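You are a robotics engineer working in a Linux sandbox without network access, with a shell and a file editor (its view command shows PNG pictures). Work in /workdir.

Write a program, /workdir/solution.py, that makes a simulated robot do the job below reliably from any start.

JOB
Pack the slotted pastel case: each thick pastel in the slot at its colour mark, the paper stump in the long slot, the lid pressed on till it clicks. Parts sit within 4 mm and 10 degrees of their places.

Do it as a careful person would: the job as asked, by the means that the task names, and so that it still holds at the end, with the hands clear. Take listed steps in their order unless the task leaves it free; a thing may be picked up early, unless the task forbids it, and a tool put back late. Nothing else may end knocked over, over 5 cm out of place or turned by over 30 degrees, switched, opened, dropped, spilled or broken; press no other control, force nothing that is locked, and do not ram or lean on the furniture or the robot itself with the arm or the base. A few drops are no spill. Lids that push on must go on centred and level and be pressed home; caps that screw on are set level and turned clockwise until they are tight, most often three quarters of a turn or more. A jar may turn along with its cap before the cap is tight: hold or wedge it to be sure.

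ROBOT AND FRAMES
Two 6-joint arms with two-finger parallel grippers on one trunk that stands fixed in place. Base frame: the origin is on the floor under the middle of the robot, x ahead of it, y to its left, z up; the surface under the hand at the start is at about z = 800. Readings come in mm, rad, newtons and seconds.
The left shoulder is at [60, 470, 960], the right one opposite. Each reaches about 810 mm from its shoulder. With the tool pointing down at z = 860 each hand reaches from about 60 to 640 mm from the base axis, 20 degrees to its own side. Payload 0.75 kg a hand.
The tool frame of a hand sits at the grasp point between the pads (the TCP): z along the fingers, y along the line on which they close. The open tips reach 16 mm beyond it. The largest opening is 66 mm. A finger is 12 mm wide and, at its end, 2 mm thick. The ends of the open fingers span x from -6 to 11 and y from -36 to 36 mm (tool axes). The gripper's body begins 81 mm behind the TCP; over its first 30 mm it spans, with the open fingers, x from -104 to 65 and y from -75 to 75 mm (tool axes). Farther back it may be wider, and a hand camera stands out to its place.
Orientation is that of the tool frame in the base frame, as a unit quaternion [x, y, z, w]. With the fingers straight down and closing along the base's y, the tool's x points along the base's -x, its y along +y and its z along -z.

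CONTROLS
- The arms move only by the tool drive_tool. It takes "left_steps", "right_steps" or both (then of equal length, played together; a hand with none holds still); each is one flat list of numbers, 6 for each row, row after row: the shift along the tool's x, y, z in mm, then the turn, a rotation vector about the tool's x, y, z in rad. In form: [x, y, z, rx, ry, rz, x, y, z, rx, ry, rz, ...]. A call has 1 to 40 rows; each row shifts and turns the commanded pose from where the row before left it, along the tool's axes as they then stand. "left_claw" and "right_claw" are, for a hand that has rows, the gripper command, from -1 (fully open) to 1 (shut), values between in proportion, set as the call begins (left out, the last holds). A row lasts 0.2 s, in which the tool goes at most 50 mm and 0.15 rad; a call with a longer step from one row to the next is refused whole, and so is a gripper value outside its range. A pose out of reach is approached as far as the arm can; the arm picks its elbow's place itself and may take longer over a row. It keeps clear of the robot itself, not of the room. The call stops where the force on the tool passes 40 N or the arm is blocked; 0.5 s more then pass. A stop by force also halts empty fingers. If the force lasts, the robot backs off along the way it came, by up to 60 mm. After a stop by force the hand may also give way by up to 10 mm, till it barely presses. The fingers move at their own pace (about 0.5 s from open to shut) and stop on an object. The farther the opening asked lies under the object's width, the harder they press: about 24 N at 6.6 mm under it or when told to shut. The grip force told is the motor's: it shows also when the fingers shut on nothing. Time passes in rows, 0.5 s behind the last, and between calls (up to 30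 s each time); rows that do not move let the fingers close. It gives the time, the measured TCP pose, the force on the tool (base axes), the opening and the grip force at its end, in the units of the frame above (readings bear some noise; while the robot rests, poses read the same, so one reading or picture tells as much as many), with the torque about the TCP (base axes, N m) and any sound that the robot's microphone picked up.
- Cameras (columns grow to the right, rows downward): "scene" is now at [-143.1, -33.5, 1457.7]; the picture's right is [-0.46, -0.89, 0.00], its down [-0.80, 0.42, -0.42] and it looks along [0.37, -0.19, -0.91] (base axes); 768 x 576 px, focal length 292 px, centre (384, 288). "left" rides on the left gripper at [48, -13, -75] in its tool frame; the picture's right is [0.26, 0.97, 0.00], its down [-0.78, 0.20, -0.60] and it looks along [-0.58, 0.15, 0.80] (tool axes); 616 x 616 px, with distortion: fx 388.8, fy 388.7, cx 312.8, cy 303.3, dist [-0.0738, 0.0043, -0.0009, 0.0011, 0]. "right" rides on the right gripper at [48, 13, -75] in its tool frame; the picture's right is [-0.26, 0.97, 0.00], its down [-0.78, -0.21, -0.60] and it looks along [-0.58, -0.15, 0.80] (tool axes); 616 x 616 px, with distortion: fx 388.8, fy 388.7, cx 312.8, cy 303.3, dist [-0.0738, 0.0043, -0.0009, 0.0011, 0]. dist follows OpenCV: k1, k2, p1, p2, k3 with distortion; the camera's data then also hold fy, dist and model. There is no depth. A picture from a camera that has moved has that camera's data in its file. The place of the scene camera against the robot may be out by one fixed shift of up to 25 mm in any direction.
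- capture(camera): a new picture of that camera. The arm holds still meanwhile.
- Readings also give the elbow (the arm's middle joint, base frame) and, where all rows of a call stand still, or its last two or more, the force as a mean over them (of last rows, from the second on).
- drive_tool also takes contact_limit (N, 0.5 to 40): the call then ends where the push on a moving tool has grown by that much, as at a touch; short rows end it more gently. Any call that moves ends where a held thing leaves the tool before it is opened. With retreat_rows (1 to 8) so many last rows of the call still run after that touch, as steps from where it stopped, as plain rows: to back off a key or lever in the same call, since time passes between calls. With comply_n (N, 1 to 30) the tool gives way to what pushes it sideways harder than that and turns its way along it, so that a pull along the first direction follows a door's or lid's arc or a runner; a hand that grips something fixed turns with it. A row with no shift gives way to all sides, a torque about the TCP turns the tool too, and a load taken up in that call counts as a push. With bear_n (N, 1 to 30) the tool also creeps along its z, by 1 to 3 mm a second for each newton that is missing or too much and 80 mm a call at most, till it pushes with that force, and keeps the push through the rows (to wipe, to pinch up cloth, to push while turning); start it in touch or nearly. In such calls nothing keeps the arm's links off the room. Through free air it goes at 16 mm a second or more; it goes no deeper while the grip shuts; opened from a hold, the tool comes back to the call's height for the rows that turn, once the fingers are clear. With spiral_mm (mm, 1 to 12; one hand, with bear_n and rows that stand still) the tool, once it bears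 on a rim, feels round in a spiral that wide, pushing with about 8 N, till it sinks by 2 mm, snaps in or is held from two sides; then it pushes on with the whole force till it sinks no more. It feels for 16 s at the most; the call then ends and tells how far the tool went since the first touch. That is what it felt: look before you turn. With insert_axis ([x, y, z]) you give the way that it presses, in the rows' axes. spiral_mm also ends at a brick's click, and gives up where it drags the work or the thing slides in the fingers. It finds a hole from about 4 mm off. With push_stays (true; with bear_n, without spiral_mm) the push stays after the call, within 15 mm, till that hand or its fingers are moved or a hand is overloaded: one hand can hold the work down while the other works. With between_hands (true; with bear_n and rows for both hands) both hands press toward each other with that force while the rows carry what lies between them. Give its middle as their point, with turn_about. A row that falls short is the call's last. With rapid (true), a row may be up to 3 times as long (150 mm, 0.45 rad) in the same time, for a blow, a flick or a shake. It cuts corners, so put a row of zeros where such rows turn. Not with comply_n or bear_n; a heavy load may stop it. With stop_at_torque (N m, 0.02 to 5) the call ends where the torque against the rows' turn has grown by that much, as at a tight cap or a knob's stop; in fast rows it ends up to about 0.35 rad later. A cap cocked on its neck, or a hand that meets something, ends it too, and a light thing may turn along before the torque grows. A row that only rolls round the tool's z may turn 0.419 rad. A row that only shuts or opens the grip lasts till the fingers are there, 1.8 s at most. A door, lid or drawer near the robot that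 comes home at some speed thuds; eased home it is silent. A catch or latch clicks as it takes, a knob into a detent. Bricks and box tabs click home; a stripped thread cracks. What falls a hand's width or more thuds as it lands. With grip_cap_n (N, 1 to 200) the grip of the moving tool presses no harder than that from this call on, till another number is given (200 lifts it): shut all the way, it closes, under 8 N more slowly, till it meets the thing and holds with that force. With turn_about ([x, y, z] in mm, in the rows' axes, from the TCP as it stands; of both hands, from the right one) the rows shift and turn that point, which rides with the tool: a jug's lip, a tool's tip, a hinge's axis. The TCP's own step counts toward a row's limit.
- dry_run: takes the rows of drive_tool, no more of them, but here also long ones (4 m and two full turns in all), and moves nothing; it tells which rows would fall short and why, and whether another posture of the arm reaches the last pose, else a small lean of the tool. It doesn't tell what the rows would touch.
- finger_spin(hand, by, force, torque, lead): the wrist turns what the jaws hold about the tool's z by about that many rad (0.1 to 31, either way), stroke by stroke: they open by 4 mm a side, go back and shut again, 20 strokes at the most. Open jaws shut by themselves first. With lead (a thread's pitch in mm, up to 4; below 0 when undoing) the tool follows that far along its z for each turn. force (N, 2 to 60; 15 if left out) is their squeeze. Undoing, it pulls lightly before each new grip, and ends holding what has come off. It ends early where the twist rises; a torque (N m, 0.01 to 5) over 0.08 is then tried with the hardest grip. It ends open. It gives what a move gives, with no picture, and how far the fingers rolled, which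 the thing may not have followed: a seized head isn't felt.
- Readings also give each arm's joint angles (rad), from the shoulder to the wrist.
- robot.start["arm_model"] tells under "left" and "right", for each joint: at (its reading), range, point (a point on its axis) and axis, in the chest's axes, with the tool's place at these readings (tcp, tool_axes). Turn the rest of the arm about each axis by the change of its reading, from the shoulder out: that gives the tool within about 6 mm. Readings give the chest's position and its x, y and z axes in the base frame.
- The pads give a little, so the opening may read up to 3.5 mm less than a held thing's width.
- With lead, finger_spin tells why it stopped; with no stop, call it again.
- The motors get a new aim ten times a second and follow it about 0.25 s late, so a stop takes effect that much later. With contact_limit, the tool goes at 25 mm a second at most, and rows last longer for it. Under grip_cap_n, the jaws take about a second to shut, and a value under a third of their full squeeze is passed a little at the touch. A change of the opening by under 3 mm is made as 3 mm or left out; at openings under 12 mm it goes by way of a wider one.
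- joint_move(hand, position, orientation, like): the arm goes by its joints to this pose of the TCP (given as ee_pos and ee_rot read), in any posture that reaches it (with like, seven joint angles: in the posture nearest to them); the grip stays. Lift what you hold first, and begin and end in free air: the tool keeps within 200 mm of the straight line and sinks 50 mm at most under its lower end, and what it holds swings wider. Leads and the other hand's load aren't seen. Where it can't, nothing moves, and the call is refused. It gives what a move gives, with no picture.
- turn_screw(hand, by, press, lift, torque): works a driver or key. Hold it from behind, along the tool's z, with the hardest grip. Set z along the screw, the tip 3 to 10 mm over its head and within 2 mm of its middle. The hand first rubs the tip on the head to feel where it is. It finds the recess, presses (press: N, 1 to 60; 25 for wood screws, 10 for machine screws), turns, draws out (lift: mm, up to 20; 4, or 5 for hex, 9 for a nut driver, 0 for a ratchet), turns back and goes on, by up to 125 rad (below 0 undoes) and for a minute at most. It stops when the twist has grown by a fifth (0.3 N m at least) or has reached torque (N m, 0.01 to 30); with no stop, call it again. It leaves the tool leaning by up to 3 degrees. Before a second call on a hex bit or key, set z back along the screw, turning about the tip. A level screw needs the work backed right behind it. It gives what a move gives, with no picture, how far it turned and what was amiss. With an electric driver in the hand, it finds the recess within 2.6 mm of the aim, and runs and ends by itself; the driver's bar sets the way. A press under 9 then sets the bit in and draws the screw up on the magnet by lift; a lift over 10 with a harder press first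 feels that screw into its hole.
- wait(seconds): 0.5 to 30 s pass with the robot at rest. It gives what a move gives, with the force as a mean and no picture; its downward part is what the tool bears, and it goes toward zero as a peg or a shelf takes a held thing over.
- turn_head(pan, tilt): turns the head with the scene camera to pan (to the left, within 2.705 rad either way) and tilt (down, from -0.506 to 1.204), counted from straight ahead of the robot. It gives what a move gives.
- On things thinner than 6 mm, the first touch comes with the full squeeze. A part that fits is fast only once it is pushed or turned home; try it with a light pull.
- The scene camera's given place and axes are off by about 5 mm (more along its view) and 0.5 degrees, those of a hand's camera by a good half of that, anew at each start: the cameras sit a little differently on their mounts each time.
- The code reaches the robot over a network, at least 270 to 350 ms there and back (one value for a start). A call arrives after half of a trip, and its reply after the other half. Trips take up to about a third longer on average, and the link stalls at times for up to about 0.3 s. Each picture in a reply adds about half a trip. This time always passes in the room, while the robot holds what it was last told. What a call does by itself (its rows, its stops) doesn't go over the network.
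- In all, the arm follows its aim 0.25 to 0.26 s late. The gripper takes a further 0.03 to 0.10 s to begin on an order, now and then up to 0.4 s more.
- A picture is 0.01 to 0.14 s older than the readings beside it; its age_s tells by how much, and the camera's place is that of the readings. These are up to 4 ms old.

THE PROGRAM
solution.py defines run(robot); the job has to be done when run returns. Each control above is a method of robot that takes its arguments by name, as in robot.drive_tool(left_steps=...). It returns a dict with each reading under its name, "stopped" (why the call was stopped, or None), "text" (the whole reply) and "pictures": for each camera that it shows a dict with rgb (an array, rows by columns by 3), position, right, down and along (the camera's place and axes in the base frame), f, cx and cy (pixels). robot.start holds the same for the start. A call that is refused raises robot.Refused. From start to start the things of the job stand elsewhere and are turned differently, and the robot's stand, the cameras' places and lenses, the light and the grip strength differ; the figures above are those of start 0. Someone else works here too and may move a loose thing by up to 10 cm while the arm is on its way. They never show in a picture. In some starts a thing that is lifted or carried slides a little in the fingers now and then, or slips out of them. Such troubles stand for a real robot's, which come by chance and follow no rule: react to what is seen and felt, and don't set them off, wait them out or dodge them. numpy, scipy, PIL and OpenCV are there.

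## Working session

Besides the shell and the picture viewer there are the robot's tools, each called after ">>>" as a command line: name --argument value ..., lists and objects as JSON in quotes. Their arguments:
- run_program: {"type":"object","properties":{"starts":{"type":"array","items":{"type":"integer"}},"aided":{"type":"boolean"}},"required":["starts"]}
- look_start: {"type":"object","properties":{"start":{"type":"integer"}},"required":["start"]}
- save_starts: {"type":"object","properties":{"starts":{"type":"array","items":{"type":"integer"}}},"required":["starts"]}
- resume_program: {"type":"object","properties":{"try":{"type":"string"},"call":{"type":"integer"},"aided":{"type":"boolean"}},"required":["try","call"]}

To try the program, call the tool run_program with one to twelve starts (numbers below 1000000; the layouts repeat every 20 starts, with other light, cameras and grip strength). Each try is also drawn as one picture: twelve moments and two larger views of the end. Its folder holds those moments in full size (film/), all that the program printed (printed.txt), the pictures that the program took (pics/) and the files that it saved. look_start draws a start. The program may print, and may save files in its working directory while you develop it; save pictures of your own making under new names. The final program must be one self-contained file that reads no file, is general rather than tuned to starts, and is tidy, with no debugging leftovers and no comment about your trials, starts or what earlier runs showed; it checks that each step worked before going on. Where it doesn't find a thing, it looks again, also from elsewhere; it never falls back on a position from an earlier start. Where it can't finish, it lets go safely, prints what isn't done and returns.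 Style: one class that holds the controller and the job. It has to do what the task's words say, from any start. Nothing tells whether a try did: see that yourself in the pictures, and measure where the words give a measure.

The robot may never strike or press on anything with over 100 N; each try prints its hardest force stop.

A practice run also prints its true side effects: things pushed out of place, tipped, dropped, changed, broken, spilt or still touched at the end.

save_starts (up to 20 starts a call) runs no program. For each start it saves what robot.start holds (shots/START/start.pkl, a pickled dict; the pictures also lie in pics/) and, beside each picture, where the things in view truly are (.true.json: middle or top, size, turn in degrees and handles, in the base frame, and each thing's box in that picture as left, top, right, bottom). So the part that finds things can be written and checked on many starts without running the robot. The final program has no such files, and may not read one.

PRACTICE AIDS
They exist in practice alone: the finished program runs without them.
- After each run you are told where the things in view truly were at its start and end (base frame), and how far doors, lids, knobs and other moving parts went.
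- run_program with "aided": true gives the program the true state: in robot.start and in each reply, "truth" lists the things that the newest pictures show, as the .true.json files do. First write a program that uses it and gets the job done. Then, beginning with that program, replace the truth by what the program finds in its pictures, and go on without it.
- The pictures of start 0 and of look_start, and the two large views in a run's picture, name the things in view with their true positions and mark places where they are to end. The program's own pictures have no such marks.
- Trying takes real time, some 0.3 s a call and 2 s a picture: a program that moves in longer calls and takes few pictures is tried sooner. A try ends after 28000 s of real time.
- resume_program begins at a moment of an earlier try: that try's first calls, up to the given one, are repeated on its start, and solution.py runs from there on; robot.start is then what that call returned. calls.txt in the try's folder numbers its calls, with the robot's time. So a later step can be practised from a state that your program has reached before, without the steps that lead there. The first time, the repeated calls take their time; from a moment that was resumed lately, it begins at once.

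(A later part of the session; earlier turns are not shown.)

```bash
cd /workdir && cat src/c_control.py
```

```text
# ---------------------------------------------------------------- the controller and the job

class PastelPacker:
    """Drives both arms, keeps track of what the cameras have seen, and packs the case."""

    def __init__(self, robot):
        self.robot = robot
        self.reading = dict(robot.start)
        self.arms = {hand: self.describe_arm(hand) for hand in HANDS}
        self.state = np.zeros(34)
        self.state[STATE["table"]] = TABLE_Z
        self.spread = np.diag(np.square(ARM_SPREAD * 2 + [20, 20, 0.2] * 3 + [2.0]))
        self.rods = []             # the pastels and the stump, as far as they have been found
        self.misses = []           # where the fingers have shut on nothing
        self.centrings = 0
        self.heard = ""
        self.lid_closed = False
        self.fallen_lid = None     # where the lid has slipped out of the fingers
        self.far_limit = np.inf    # beyond this x stand tall things

    # ------------------------------------------------------------ the arms' geometry

    def describe_arm(self, hand):
        start, model = self.robot.start, self.robot.start["arm_model"][hand]
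        chest = pose(np.array(start["chest axes"]).T, start["chest position"])
        tool = chest @ pose(Rotation.from_matrix(np.array(model["tool_axes"]).T).as_matrix(), model["tcp"])
        points = apply(chest, np.array(model["point"])[JOINTS])
        return SimpleNamespace(
            at=np.array(model["at"])[JOINTS], limits=np.array(model["range"])[JOINTS], points=points, tool=tool,
            axes=unit(np.array(model["axis"])[JOINTS] @ chest[:3, :3].T), wrist=apply(invert(tool), points[4]),
            mount=invert(self.read_pose(hand)) @ camera_pose(start["pictures"][hand]),
            command=self.read_pose(hand), way=np.zeros(6), bias=np.zeros(6), grip=None, load=None)

    def read_pose(self, hand):
        return pose(Rotation.from_quat(self.reading[hand + "_ee_rot"]).as_matrix(), self.reading[hand + "_ee_pos"])

    def forward(self, hand, joints, slopes=False):
        """The tool's pose at these joint angles, and its Jacobian if asked for."""
        arm, frame, columns = self.arms[hand], np.eye(4), []
        for point, axis, angle in zip(arm.points, arm.axes, joints - arm.at):
            if slopes:
                columns.append((apply(frame, point), frame[:3, :3] @ axis))
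            rotation = turn(axis * angle)
            frame = frame @ pose(rotation, point - rotation @ point)
        frame = frame @ arm.tool
        if not slopes:
            return frame
        points, axes = np.array(columns).transpose(1, 0, 2)
        return frame, np.c_[np.cross(axes, frame[:3, 3] - points), axes].T

    def inverse(self, hand, goal, joints):
        """Joint angles near the given ones that put the tool at a pose, or as near as they can."""
        joints, scale = np.array(joints, float), np.array([1, 1, 1, 200, 200, 200])
        for _ in range(30):
            frame, slopes = self.forward(hand, joints, slopes=True)
            error, slopes = pose_error(goal, frame) * scale, slopes * scale[:, None]
            if abs(error).max() < 0.02:
                break
            step = np.linalg.solve(slopes.T @ slopes + 20 * np.eye(6), slopes.T @ error)
            joints += step * min(1, 0.4 / abs(step).max())
            joints[2] = max(joints[2], 0.4)
        return joints

    def joints(self, hand, read=None):
        """The motors' angles, worked out from the read pose, which is told more finely than they are."""
        told = np.array(self.reading[hand + "_joint angles"])[JOINTS]
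        return self.inverse(hand, self.read_pose(hand) if read is None else read, told)

    def offsets(self, hand):
        return self.state[STATE[hand]][:6]

    def tool(self, hand):
        """Where the tool truly is."""
        return self.forward(hand, self.joints(hand) + self.offsets(hand))

    def mount(self, hand, errors=None):
        """The camera's true pose in the tool frame."""
        return self.arms[hand].mount @ twist((self.state[STATE[hand]] if errors is None else errors)[6:12])

    def stretch(self, hand, tool):
        arm = self.arms[hand]
        return np.linalg.norm(apply(tool, arm.wrist) - arm.points[1])

    def frame(self, name):
        x, y, yaw = self.state[STATE[name]]
        return pose(turn(yaw * Z), [x, y, self.table])

    @property
    def table(self):
        return self.state[STATE["table"]][0]

    def opening(self, hand):
        return self.reading[hand + "_width"]

    # ------------------------------------------------------------ moving

    def drive(self, hand, commands, opening=None, **options):
        """Send the hand through commanded poses; returns why it was stopped, if it was."""
        arm, chain = self.arms[hand], [self.arms[hand].command]
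        for command in commands:
            start, error = chain[-1], pose_error(command, chain[-1])
            count = int(1 + max(np.linalg.norm(error[:3]) / 48, np.linalg.norm(error[3:]) / 0.145))
            chain += [advanced(start, error * (k + 1) / count) for k in range(count)]
        if opening is not None:
            options[hand + "_claw"] = claw(opening)
        for first in range(0, len(chain) - 1, 40):
            rows = chain[first:first + 41]
            options[hand + "_steps"] = [float(v) for a, b in zip(rows, rows[1:]) for v in untwist(invert(a) @ b)]
            try:
                reply = self.robot.drive_tool(**options)
            except self.robot.Refused as refusal:
                raise Setback(f"a move of the {hand} arm was refused: {refusal}") from refusal
            self.reading.update(reply)
            self.heard += str(reply.get("heard", ""))
            arm.command = rows[-1]
            if self.reading["stopped"]:
                arm.command, arm.way = self.read_pose(hand), np.zeros(6)
                return self.reading["stopped"]
        return None

    def route(self, hand, goals, speed):
        """Motor angles, row by row, along straight lines through true poses, easing in and out."""
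        joints = self.joints(hand) + self.offsets(hand)
        here, rows = self.forward(hand, joints), [joints]
        for goal in goals:
            error = pose_error(goal, here)
            count = int(np.ceil(max(np.linalg.norm(error[:3]) / speed, np.linalg.norm(error[3:]) / 0.09, 0.1)))
            for part in np.arange(1, count + 1) / count:
                part -= 0.3 * np.sin(2 * np.pi * part) / (2 * np.pi)
                rows.append(self.inverse(hand, advanced(here, part * error), rows[-1]))
            here = goal
        return np.array(rows) - self.offsets(hand)

    def slack(self, hand):
        """How far each joint's command stands from its reading, apart from the lead against friction."""
        arm, joints = self.arms[hand], self.joints(hand)
        return self.inverse(hand, arm.command, joints) - joints - arm.way * FRICTION

    def move(self, hand, *goals, speed=28.0, **options):
        """Move through true poses, each joint's command leading by its friction."""
        arm, rows, slack = self.arms[hand], self.route(hand, goals, speed), self.slack(hand)
        commands, gone = [], 0.0
        for before, row in zip(rows, rows[1:]):
            arm.way = np.clip(arm.way + (row - before) / 0.0012, -1, 1)
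            gone = min(1.0, gone + abs(row - before).max() / 0.3)
            commands.append(self.forward(hand, row + slack + gone ** 2 * (arm.bias - slack) + arm.way * FRICTION))
        stopped = self.drive(hand, commands + commands[-1:] * 2, **options)
        if stopped:
            raise Setback(f"the {hand} arm was stopped: {stopped}")
        if gone > 0.9:
            arm.bias += 0.25 * np.clip(self.slack(hand) - arm.bias, -0.02, 0.02)

    def settle(self, hand, goal, within=0.7, tries=6):
        """Creep up on a true pose; returns the distance left."""
        for attempt in range(tries + 1):
            error = pose_error(goal, self.tool(hand))
            distance = np.linalg.norm(error[:3] * [1, 1, 0.7])
            if attempt == tries or (distance < within and np.linalg.norm(error[3:]) < 0.02):
                return distance
            self.move(hand, goal)

    def set_fingers(self, hand, opening, **options):
        """Open or shut the fingers on the spot, and wait till they are there or have stopped on something."""
        for attempt in range(4):
            before = self.opening(hand)
            self.drive(hand, [self.arms[hand].command] * 2, opening, **options)
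            if abs(self.opening(hand) - opening) < 2 or (attempt and abs(self.opening(hand) - before) < 1.5):
                return

    # ------------------------------------------------------------ looking and calibrating

    def look(self, hand, *names, whole=False):
        """Take a picture with a hand's camera and fit the named things to it; one that shows whole is searched for."""
        picture = self.robot.capture(camera=hand)["pictures"][hand]
        view = make_view(picture, None, hand)
        view.joints = self.joints(hand, camera_pose(picture) @ invert(self.arms[hand].mount))
        view.opening, view.fits, view.missing = self.opening(hand), {}, []
        self.spread[STATE[hand], STATE[hand]] += np.square(ARM_DRIFT)
        self.place_camera(view)
        self.hide_hand(view)
        self.hide_other_hand(view)
        view.free, view.near_free = view.clear.copy(), cv2.dilate(view.clear, np.ones((25, 25)))
        self.place_loads()
        hide_rods(view, self.rods)
        for name in names:
            self.track(view, name, whole)
        return view

    def place_loads(self):
        for hand, arm in self.arms.items():
            if arm.load:
                tool, rod = self.tool(hand), arm.load
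                rod.centre, rod.axis, rod.support = apply(tool, arm.grip.centre), tool[:3, :3] @ arm.grip.axis, None

    def place_camera(self, view, play=np.zeros(6)):
        view.tool = self.forward(view.hand, view.joints + self.offsets(view.hand)) @ twist(play)
        view.camera = view.tool @ self.mount(view.hand)

    def hide_hand(self, view):
        local = invert(self.mount(view.hand))
        for side in (-1, 1):
            hide(view, apply(local, finger_points(side, view.opening, (0, 20, 40, 60))))
            hide(view, apply(local, carriage_points(side, view.opening)))

    def hide_other_hand(self, view):
        other = OTHER[view.hand]
        for side in (-1, 1):
            points = apply(invert(view.camera) @ self.tool(other), finger_points(side, self.opening(other), (0, 70)))
            if points[:, 2].min() > 20:
                hide(view, points, 3)

    def absorb(self, index, value, spread):
        """Take a new estimate of some unknowns into the filter."""
        block = np.ix_(index, index)
        gain = self.spread[:, index] @ np.linalg.inv(self.spread[block])
        self.state += gain @ (value - self.state[index])
        self.spread += gain @ (spread - self.spread[block]) @ gain.T
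        self.spread = (self.spread + self.spread.T) / 2

    def fit_thing(self, view, name, place=None, doubt=(0.2, 0.2, 0.001), start=None):
        """Fit a thing to a view, either at its known place or afresh near a given one."""
        index = np.r_[STATE[view.hand], STATE[name], STATE["table"]]
        prior, spread = np.r_[self.state[index], np.zeros(6)], np.diag(np.r_[np.zeros(16), np.square(PLAY)])
        spread[:16, :16] = self.spread[np.ix_(index, index)]
        if place is not None:
            prior[12:15], spread[12:15], spread[:, 12:15] = place, 0, 0
        spread[12:15, 12:15] += np.diag(np.square(doubt))

        def camera_of(value):
            thing = pose(turn(value[14] * Z), [value[12], value[13], value[15]])
            tool = self.forward(view.hand, view.joints + value[:6]) @ twist(value[16:])
            return invert(thing) @ tool @ self.mount(view.hand, value)

        reaches = (10, 6, 4, 3) if doubt[0] < 1 else (24, 16, 10, 6, 4, 3)
        fit = fit_edges(view, EDGES[name], camera_of, prior, spread, reaches, start)
        fit.index, fit.prior_spread, fit.afresh = index, spread[:16, :16], place is not None
        fit.good = fit.count >= max(20, 0.6 * fit.shown) and fit.share > 0.3 and fit.surprise < 40
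        return fit

    def accept(self, view, name, fit):
        if fit.afresh:
            self.spread[STATE[name]], self.spread[:, STATE[name]] = 0, 0
        self.spread[np.ix_(fit.index, fit.index)] = fit.prior_spread
        self.absorb(fit.index, fit.value[:16], fit.spread[:16, :16])
        self.place_camera(view, fit.value[16:])
        view.fits[name] = fit
        for rod in self.rods:
            if rod.support:
                frame = self.frame(rod.support)
                rod.centre, rod.axis = apply(frame, rod.local_centre), frame[:3, :3] @ rod.local_axis

    def track(self, view, name, whole):
        """Fit a thing where it was, else where a nudge may have left it, else wherever it shows."""
        fit = self.fit_thing(view, name)
        if not fit.good and fit.shown >= 25:
            fit = self.fit_thing(view, name, doubt=(3, 3, 0.025))
            fit.good &= fit.count > min(0.85 * fit.shown, 70)
            found = self.search(view, name) if whole and not fit.good else None
            if found:
                unmoved = self.fit_thing(view, name, start=found.value)
                fit = unmoved if unmoved.good and unmoved.count > 0.9 * found.count else found
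            if not fit.good:
                view.missing.append(name)
        if fit.good:
            self.accept(view, name, fit)

    def search(self, view, name):
        """Find a thing anywhere near its last place.  All three have much the same outline, as has a sheet of paper."""
        def right(fit):
            if name == "case":
                return label_runs_right(view, fit.camera)
            off_case = np.linalg.norm(fit.value[12:14] - self.frame("case")[:2, 3]) > 130
            return off_case and (name == "lid" or fit.sides == 4)

        fits = [self.fit_thing(view, name, place[1:], (8, 8, 0.08))
                for place in match_plan(view, name, self.frame(name)[:3, 3], (120, 120))]
        fits = [fit for fit in fits if fit.good and fit.corner and fit.count >= 70
                and (fit.share > 0.6 or fit.count > 0.88 * fit.shown) and right(fit)]
        return max(fits, key=lambda fit: fit.count ** 2 / fit.shown, default=None)

    def fit_fingers(self, view):
        """Find the camera's place on the hand from the outline of the open fingers."""
        index, everywhere = STATE[view.hand], np.ones_like(view.clear)
        prior, spread = self.state[index], self.spread[np.ix_(index, index)]
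        starts = [prior + np.pad(shift, (6, 3)) for shift in product((-4, 0, 4), (-4, 0, 4), (-8, 0, 8))]
        fits = [fit_edges(view, finger_edges, lambda value: self.mount(view.hand, value), prior, spread,
                          (14, 8, 4, 2), start, everywhere, 0) for start in starts]
        fit = max(fits, key=lambda fit: fit.count)
        if fit.count < 52 or fit.surprise > 25:
            return False
        self.absorb(index, fit.value, fit.spread)
        return True

    def viewpoint(self, hand, target, distance, pitch=-0.35, yaw=0.0, roll=0.0, ahead=-0.22):
        """A tool pose whose camera sees a point above the fingers; it leans outward as the reach demands."""
        arm, mount = self.arms[hand], self.mount(hand)
        outward = unit((target - arm.points[1]) * [1, 1, 0])
        for lean in np.arange(0, 1.2, 0.05):
            axes = turn(lean * np.cross(outward, Z)) @ grip_axes(turn(yaw * Z) @ X, pitch, roll)
            tool = pose(axes, target - axes @ apply(mount, distance * unit(np.array([0, ahead, 1]))))
            if self.stretch(hand, tool) < EASY_STRETCH - 7:
                break
        return tool

    def parking(self, hand):
        return pose(FINGERS_DOWN, [320, 330 * SIDE[hand], self.table + 160])

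    def travel(self, hand, goal, height=70.0, **options):
        """Go to a pose by a way that keeps the tool at least so high over the table."""
        floor, here = self.table + height, self.tool(hand)
        error = pose_error(goal, here)
        near = np.linalg.norm(error[:2]) < 25 and np.linalg.norm(error[3:]) < 0.5
        rise, drop = ([] if near or end[2, 3] > floor - 5 else [shifted(end, (floor - end[2, 3]) * Z)]
                      for end in (here, goal))
        if np.linalg.norm(error[3:]) > 2.2:
            rise.append(pose(FINGERS_DOWN, np.maximum((here + goal)[:3, 3] / 2, [-999, -999, floor])))
        self.move(hand, *rise, *drop, goal, **options)

    def park(self, hand):
        if np.linalg.norm((self.parking(hand) - self.tool(hand))[:3, 3]) > 20:
            self.travel(hand, self.parking(hand), height=80)

    def overview(self, name):
        """Rough places of a thing from the scene camera."""
        picture = self.robot.capture(camera="scene")["pictures"]["scene"]
        view = make_view(picture, camera_pose(picture))
        middle, half = REACH[name]
        return match_plan(view, name, np.r_[middle, self.table], half)

    def hover_over(self, hand, name, distance=290, pitch=-0.3, yaw=0.0):
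        """Go to where the camera sees all of a thing; empty fingers open out of the way."""
        goal = self.viewpoint(hand, self.frame(name)[:3, 3], distance, pitch, yaw)
        self.travel(hand, goal, opening=None if self.arms[hand].grip else FULL_OPENING)

    def locate(self, hand, name):
        """Find a thing with a hand's camera, from several sides, led by the scene camera."""
        for _, *place in self.overview(name):
            self.state[STATE[name]] = place
            for side in ((290, -0.3, 0.0), (330, -0.1, 0.3), (270, -0.4, -0.3)):
                self.hover_over(hand, name, *side)
                view = self.look(hand)
                fit = self.search(view, name)
                if fit and fit.sides >= 3:
                    return self.accept(view, name, fit)
        raise Setback(f"the {name} was not found")

    def confirm(self, hand, name):
        """Make sure where a thing is, by a look at the whole of it."""
        self.park(OTHER[hand])
        self.hover_over(hand, name, 260, -0.2)
        fit = self.look(hand, name, whole=True).fits.get(name)
        if not (fit and fit.corner):
            self.locate(hand, name)

    def calibrate_camera(self, hand, backdrop):
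        """Find the camera's place on the hand.  In the lightest of several pictures only the fingers stay dark."""
        lightest = 0
        for _, x, y, _ in self.overview(backdrop):
            for shift in ((-50, -55), (10, -55), (10, 55), (-50, 55)):
                target = np.r_[np.add((x, y), shift), self.table + 10]
                self.travel(hand, self.viewpoint(hand, target, 200, pitch=-0.1, ahead=-0.17), opening=FULL_OPENING)
                picture = self.look(hand).picture
                lightest = np.maximum(lightest, picture["rgb"])
            if self.fit_fingers(make_view(dict(picture, rgb=lightest), None, hand)):
                return
        raise Setback(f"the {hand} fingers were not seen clearly")

    def calibrate_arm(self, hand, name, poses):
        """Learn an arm's errors by looking at a known thing from several sides."""
        for distance, pitch, yaw, roll in poses:
            middle = self.frame(name)[:3, 3]
            self.travel(hand, self.viewpoint(hand, middle, distance, pitch, yaw * SIDE[hand], roll * SIDE[hand]))
            self.look(hand, name, whole=True)

    def prepare(self):
        """Find the case, the lid and the board, and calibrate both arms on them."""
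        sides = ((230, 0.15, 0.4, 0.0), (220, -0.3, -0.3, -0.3), (200, 0.0, 0.0, -0.7))
        for hand in HANDS:
            self.park(hand)
        self.calibrate_camera("right", "lid")
        self.locate("right", "case")
        self.calibrate_arm("right", "case", sides)
        self.locate("right", "lid")
        self.park("right")
        self.calibrate_camera("left", "board")
        self.locate("left", "board")
        self.calibrate_arm("left", "board", sides[:2])
        self.calibrate_arm("left", "case", ((240, -0.1, -0.3, -0.3), (200, 0.0, 0.0, -0.7)))
        self.far_limit = self.frame("board")[0, 3] + 240
```

```bash
cd /workdir && cat src/d_rods.py
```

```text
    # ------------------------------------------------------------ planning grips

    def heights(self, points, but=None, margin=1.2):
        """How high the known things, save one rod, stand under some points."""
        def over(name, half, middle=0.0):
            return self.over(name, points, half, middle, margin)

        levels = [RIB_Z * over("board", BOARD_HALF), FOAM_Z * over("case", CASE_HALF),
                  LIP_Z * (over("case", LIP_HALF) & ~self.over("case", points, CASE_INNER, margin=-margin)),
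                  LABEL_Z * over("case", (np.ptp(LABEL_X) / 2, LABEL_HALF), np.mean(LABEL_X)),
                  LID_Z * over("lid", CASE_HALF), HANDLE_Z * over("lid", HANDLE_HALF)]
        for rod in self.rods:
            if rod is not but:
                along, across, _ = ((points - rod.centre) @ frame_along(unit(rod.axis * [1, 1, 0]))).T
                bulge = np.sqrt(np.maximum((RADIUS + margin) ** 2 - across ** 2, 0))
                top = rod.centre[2] - self.table + along * rod.axis[2] + bulge
                levels.append(top * (abs(along) < rod.half + margin) * (bulge > 0))
        return self.table + np.max(levels, 0)

    def clearance(self, tool, opening, but):
        """How far the fingers stay above everything while they close from an opening on a rod."""
        points = apply(tool, np.vstack([finger_points(side, width, (0, 3, 6, 10, 15, 22, 32))
                                        for side in (-1, 1) for width in (opening, opening - 14)]))
        return (points[:, 2] - self.heights(points, but)).min()

    def stance(self, hand, rod, grip, spot, openings, clearance, most_lift):
        """The best way to have a gripped rod at a spot: the tool's pose, raised clear of what lies about."""
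        best = None
        for sign, roll in product((1, -1), (0, -0.13, 0.13, -0.26, 0.26, -0.39, 0.39)):
            tool = tool_for(grip, spot.centre, sign * spot.axis, roll)
            yaw, body = heading(sign * spot.axis), apply(tool, BODY)
            stretch = max(self.stretch(hand, tool), self.stretch(hand, shifted(tool, 30 * Z)))
            if abs(yaw) > 1.9 or stretch > MAX_STRETCH or body[:, 2].min() < self.table + 40:
                continue
            strain = ((roll / 0.2) ** 2 + (yaw / 1.6) ** 4 + (max(stretch - 560, 0) / 25) ** 2
                      + 1.5 * max(stretch - EASY_STRETCH - 2, 0)
                      + (max(body[:, 0].max() - self.far_limit, 0) / 10) ** 2)
            for opening in openings:
                if best and strain + (openings[0] - opening) / 3 > best.cost:
                    break
                lift = max(0.0, clearance - self.clearance(tool, opening, rod))
                cost = strain + (openings[0] - opening) / 3 + lift / 2 + 8 * max(lift - most_lift, 0)
                if best is None or cost < best.cost:
                    best = SimpleNamespace(cost=cost, tool=shifted(tool, lift * Z), opening=opening, lift=lift)
        return best

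    def picking(self, hand, rod, grip):
        return self.stance(hand, rod, grip, rod, (30, 26, 22), PICK_CLEARANCE, 3.5)

    def placing(self, hand, rod, grip, place):
        spot = self.berth(place)
        spot.centre = spot.centre + Z
        return self.stance(hand, rod, grip, spot, (24,), DROP_CLEARANCE, 9.0)

    def plan(self, rod, place):
        """Which hand takes a rod and which lays it down, and with what grips."""
        shifts = (STUMP_GRIP, PASS_OFFSET) if rod.name == STUMP else (0, -PASS_OFFSET, PASS_OFFSET)
        picks, drops = [], []
        for hand, shift, pitch in product(HANDS, shifts, PITCHES):
            strain, grip = (pitch / 0.4) ** 2 * (1 if pitch > 0 else 4), make_grip(shift, pitch)
            for options, way in ((picks, self.picking(hand, rod, grip)), (drops, self.placing(hand, rod, grip, place))):
                if way:
                    options.append(SimpleNamespace(hand=hand, grip=grip, shift=shift, pitch=pitch, lift=way.lift,
                                                   cost=way.cost + strain))

        def cost(pick, drop):
            if rod.name == STUMP and drop.shift != STUMP_GRIP:
                return np.inf
            if pick.hand == drop.hand:
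                same = (pick.shift, pick.pitch) == (drop.shift, drop.pitch)
                return pick.cost + drop.cost + abs(pick.shift) / 10 if same else np.inf
            apart = pick.shift * drop.shift < 0 and (pick.pitch - drop.pitch) * pick.shift <= 0
            return pick.cost + drop.cost + 2.5 if apart else np.inf

        best = min(product(picks, drops), key=lambda pair: cost(*pair), default=None)
        if best is None or cost(*best) == np.inf:
            raise Setback(f"the {title(rod.name)} or its place is out of reach")
        return best

    def meeting(self, grips):
        """Where a rod is to change hands, each leaning to its own side with its wrist well bent."""
        best = None
        for aside, yaw, dip in sorted(product((0, -1, 1), (0, -1, 1), (0, 1, 2)), key=np.linalg.norm):
            cost = np.linalg.norm((aside, yaw, dip))
            if best and cost > best.cost:
                break
            spot, axis = np.array([PASS_X, 70.0 * aside, 0.0]), turn(0.3 * yaw * Z) @ turn(0.25 * dip * Y) @ X
            tools = {hand: tool_for(grip, spot, axis, -SIDE[hand] * PASS_ROLL) for hand, grip in grips.items()}
            rise = self.table + max(PASS_HEIGHT, *(45 - apply(tool, BODY)[:, 2].min() for tool in tools.values()))
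            for hand, tool in tools.items():
                rows = self.route(hand, [shifted(tool, rise * Z)], 200)
                cost += (max(0.65 - rows[:, 4].min(), 0) / 0.1) ** 2 + (max(abs(rows[:, 3]).max() - 1.8, 0) / 0.2) ** 2
            if best is None or cost < best.cost:
                best = SimpleNamespace(cost=cost, spot=spot + rise * Z, axis=axis)
        return best.spot, best.axis

    # ------------------------------------------------------------ seeing a rod close by

    def aim_at(self, hand, rod):
        """Correct the place of a lying rod by a look from just above it; returns how far it was out, if it shows."""
        views, before = [self.look(hand, "board", "case")], rod.centre
        if rod.support in views[0].missing:
            return self.confirm(hand, rod.support)
        seen = self.fit_lying(views, rod.half, rod.centre, rod.axis)
        tone = self.tone(views, seen)
        if seen.likeness < 0.21 or (tone is not None and wrong_hue(tone, rod.name)):
            return None
        self.lay(rod, seen.centre, seen.axis)
        return np.linalg.norm(rod.centre - before)

    def aim_at_held(self, hand, rod, views):
        """Correct the place of a rod that the other hand holds out, by one more look."""
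        views.append(self.look(hand, "board", "case"))
        seen = fit_rod(sights_of(views), rod.half, rod.centre, rod.axis, (2.5, 2, 2, 1.2 / rod.half, 1.2 / rod.half))
        self.follow(OTHER[hand])
        return seen

    def measure_grip(self, hand, *names):
        """See how the rod sits in the fingers; returns the view."""
        arm, view = self.arms[hand], self.look(hand, *names)
        seen = fit_held_rod(view, pose(FINGERS_DOWN, 0) @ self.mount(hand), arm.load.half,
                            FINGERS_DOWN @ arm.grip.centre, FINGERS_DOWN @ arm.grip.axis)
        arm.grip = SimpleNamespace(centre=FINGERS_DOWN @ seen.centre, axis=FINGERS_DOWN @ seen.axis)
        self.follow(hand)
        return view

    # ------------------------------------------------------------ handling the rods

    def holding(self, hand):
        return 12 < self.opening(hand) < 20

    def follow(self, hand):
        """Check that a hand still has its rod, and note where that is now."""
        self.place_loads()
        if not self.holding(hand):
            raise Setback(f"the {title(self.arms[hand].load.name)} slipped out of the {hand} hand")

    def reach(self, hand, tool, speed=10.0, **options):
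        self.move(hand, tool, speed=speed, **options)
        self.settle(hand, tool)

    def close_on(self, hand, rod, seen):
        """Shut the fingers on a rod, which centres it between them."""
        self.set_fingers(hand, 0, grip_cap_n=GRIP_FORCE)
        if not self.holding(hand):
            raise Setback(f"the {hand} hand missed the {title(rod.name)}")
        arm, local = self.arms[hand], invert(self.tool(hand))
        axis = local[:3, :3] @ seen.axis
        arm.load = rod
        arm.grip = SimpleNamespace(centre=apply(local, seen.centre) * [1, 0, 1],
                                   axis=unit(axis * [1, 0, 1]) * -np.sign(axis[0]))

    def straddle(self, hand, way):
        """Bring the fingers close round a lying rod, past the ribs beside it, and then as deep as they can go."""
        for rise in (0, 2, 4):
            tool = shifted(way.tool, rise * Z)
            self.reach(hand, tool)
            if way.opening > 24:
                self.set_fingers(hand, 21, grip_cap_n=GRIP_FORCE)
            if self.opening(hand) < 24:
                break
            self.set_fingers(hand, 31)
        self.move(hand, shifted(tool, -SINK * Z))

    def let_go(self, hand, opening):
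        """Open the fingers and draw them back.  If hemmed in they ease off and rise, so as to lift nothing."""
        for rise in (3, 5, 8, 12):
            self.set_fingers(hand, opening)
            if self.opening(hand) > opening - 4:
                break
            self.set_fingers(hand, max(self.opening(hand) - 4, 0))
            self.move(hand, backed(self.tool(hand), rise), speed=4)
        self.arms[hand].grip = self.arms[hand].load = None
        self.move(hand, backed(self.tool(hand), HOVER + 5), speed=12)

    def carry(self, hand, goal):
        self.travel(hand, goal, height=CARRY_HEIGHT, speed=22)
        self.follow(hand)

    def pick(self, hand, rod, grip):
        def approach():
            way = self.picking(hand, rod, grip)
            if not way:
                raise Setback(f"the {title(rod.name)} has got out of reach")
            return way

        self.park(OTHER[hand])
        error = np.inf
        for look, back in enumerate((HOVER, 22, 28, 22)):
            self.travel(hand, backed(approach().tool, back), height=CARRY_HEIGHT, opening=46)
            error = self.aim_at(hand, rod) or error
            if look and error < 4:
                break
        if error == np.inf:
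            raise Setback(f"the {title(rod.name)} is not where it was")
        way = approach()
        self.move(hand, backed(way.tool, 20), opening=way.opening, speed=12)
        self.straddle(hand, way)
        self.misses.append(rod.centre)
        self.close_on(hand, rod, rod)
        self.misses.pop()
        self.move(hand, shifted(way.tool, HOVER * Z), speed=12)
        self.measure_grip(hand)

    def pass_over(self, giver, shift, pitch):
        """Hand a rod to the other hand, low over the table; that takes it on the side of the shift."""
        taker, arm, views = OTHER[giver], self.arms[giver], []
        rod = arm.load
        spot, axis = self.meeting({giver: arm.grip, taker: make_grip(shift, pitch, PASS_DEPTH)})
        self.carry(giver, tool_for(arm.grip, spot, axis, -SIDE[giver] * PASS_ROLL))
        self.measure_grip(giver, "case")
        side, held = np.sign(shift), (TIP - arm.grip.centre) @ arm.grip.axis
        shift = side * max(side * shift, side * held + 2 * PASS_OFFSET)
        if abs(shift) > min(rod.half - 5.5, STUMP_BODY - 5):
            raise Setback(f"the {title(rod.name)} has slid too far to be handed over")
        grip, seen = make_grip(shift, pitch, PASS_DEPTH), rod

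        def goal():
            return tool_for(grip, seen.centre, seen.axis * np.sign(seen.axis[0]), -SIDE[taker] * PASS_ROLL)

        self.travel(taker, backed(goal(), HOVER + 10), opening=46)
        seen = self.aim_at_held(taker, rod, views)
        self.move(taker, backed(goal(), 20), opening=38, speed=12)
        seen = self.aim_at_held(taker, rod, views)
        self.reach(taker, goal())
        self.close_on(taker, rod, seen)
        self.let_go(giver, 30)
        self.park(giver)

    def line_up(self, hand, place, height):
        """Hold the rod over a place until a look shows it to be there; returns the way to lay it down."""
        arm, thing, confirmed = self.arms[hand], place[0], False
        way = self.placing(hand, arm.load, arm.grip, place)
        for _ in range(5):
            if not way:
                break
            hover = shifted(way.tool, height * Z)
            self.carry(hand, hover)
            if thing not in self.measure_grip(hand, thing).fits and not confirmed:
                self.confirm(hand, thing)
                confirmed, hover = True, self.tool(hand)
            way = self.placing(hand, arm.load, arm.grip, place)
            if way and np.linalg.norm((way.tool - hover)[:2, 3]) < 6:
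                return way
        raise Setback(f"the {title(arm.load.name)} could not be brought over its place")

    def put(self, hand, place):
        """Lay the rod that a hand holds in a slot or groove."""
        rod = self.arms[hand].load
        self.park(OTHER[hand])
        self.line_up(hand, place, 25)
        way = self.line_up(hand, place, 12)
        self.settle(hand, shifted(way.tool, 12 * Z), within=1.2)
        self.reach(hand, way.tool, speed=6)
        self.follow(hand)
        self.let_go(hand, way.opening)
        berth = self.berth(place)
        self.lay(rod, berth.centre, berth.axis)

    def free_grooves(self, rod):
        """The grooves of the board that a rod could be laid in, the nearest first."""
        grooves = [place for place in GROOVES if (place[1][1] == 0) == (rod.name == STUMP) and self.vacant(place, rod)]
        return sorted(grooves, key=lambda place: np.linalg.norm(self.berth(place).centre - rod.centre))

    def end_grips(self, rod):
        """Ways to take a pastel by its ends and lay it in a groove: cost, hand, groove and the two tool poses."""
        def crosswise(spot):
            return SimpleNamespace(centre=spot.centre, axis=unit(np.cross(Z, spot.axis)))

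        for hand, place, shift, pitch in product(HANDS, self.free_grooves(rod)[:3], (0, -2.5, 2.5),
                                                 np.radians((0, -15, 15, 30))):
            start, end = (self.stance(hand, rod, make_grip(shift, pitch), crosswise(spot), (62,), PICK_CLEARANCE, 3.5)
                          for spot in (rod, self.berth(place)))
            if start and end and start.lift < 4:
                yield start.cost + end.cost + abs(shift) / 2 + (pitch / 0.4) ** 2, hand, place, start.tool, end.tool

    def shift_by_ends(self, rod):
        """Move a pastel that leaves the fingers no room beside it into a groove, if it can be had by its ends."""
        best = min(self.end_grips(rod), key=lambda way: way[0], default=None)
        if best is None:
            return
        _, hand, place, start, end = best
        self.park(OTHER[hand])
        self.travel(hand, backed(start, HOVER), height=CARRY_HEIGHT, opening=62)
        self.look(hand, "board", "case")
        self.reach(hand, start)
        self.set_fingers(hand, 0, grip_cap_n=GRIP_FORCE)
        held = abs(self.opening(hand) - 2 * PASTEL_HALF) < 5
        if held:
            self.move(hand, shifted(start, HOVER * Z), speed=12)
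            self.travel(hand, shifted(end, 20 * Z), height=CARRY_HEIGHT, speed=22)
            self.look(hand, "board")
            self.reach(hand, shifted(end, Z), speed=6)
        self.let_go(hand, 58)
        if not held:
            raise Setback(f"the {hand} hand missed the ends of the {title(rod.name)}")
        self.lay(rod, self.berth(place).centre, self.berth(place).axis)

    def transfer(self, rod, place):
        """Take a rod to a slot or groove, and check that it lies in its slot."""
        pick, drop = self.plan(rod, place)
        if pick.lift > 4.5 and rod.name != STUMP:
            self.shift_by_ends(rod)
            pick, drop = self.plan(rod, place)
        self.pick(pick.hand, rod, pick.grip)
        if drop.hand != pick.hand:
            self.pass_over(pick.hand, drop.shift, drop.pitch)
        self.put(drop.hand, place)
        if place[0] == "case":
            self.set_fingers(drop.hand, FULL_OPENING)
            if not self.check_slot(drop.hand, [self.look(drop.hand, "case")], rod.name, expected=True):
                raise Setback(f"the {title(rod.name)} does not seem to lie in its slot")
            self.note_packed(rod.name)

    def slide(self, rod):
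        """Take a rod that lies at one end of its slot lightly by its sides, and draw it to the middle."""
        def approach(hand, pitch):
            way = self.stance(hand, rod, make_grip(0, pitch), rod, (28, 24), SLIDE_CLEARANCE, 9.0)
            return way and SimpleNamespace(**vars(way), hand=hand, pitch=pitch)

        ways = filter(None, (approach(hand, pitch) for hand, pitch in product(HANDS, PITCHES)))
        way = min(ways, key=lambda way: way.cost + (way.pitch / 0.3) ** 2 + 3 * (way.hand == "left"), default=None)
        if way is None:
            return
        hand = way.hand
        self.park(OTHER[hand])
        self.travel(hand, backed(way.tool, 25), height=CARRY_HEIGHT, opening=FULL_OPENING)
        way = not self.look(hand, "case").missing and approach(hand, way.pitch)
        if not way:
            raise Setback("the case is not where it was")
        self.move(hand, backed(way.tool, 14), opening=way.opening, speed=8)
        self.reach(hand, way.tool, speed=6)
        self.set_fingers(hand, 0, grip_cap_n=SLIDE_FORCE)
        if self.holding(hand):
            middle = shifted(self.tool(hand), -rod.offset * rod.axis)
            self.move(hand, middle)
            self.settle(hand, middle, within=0.5, tries=3)
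        self.let_go(hand, way.opening)
```

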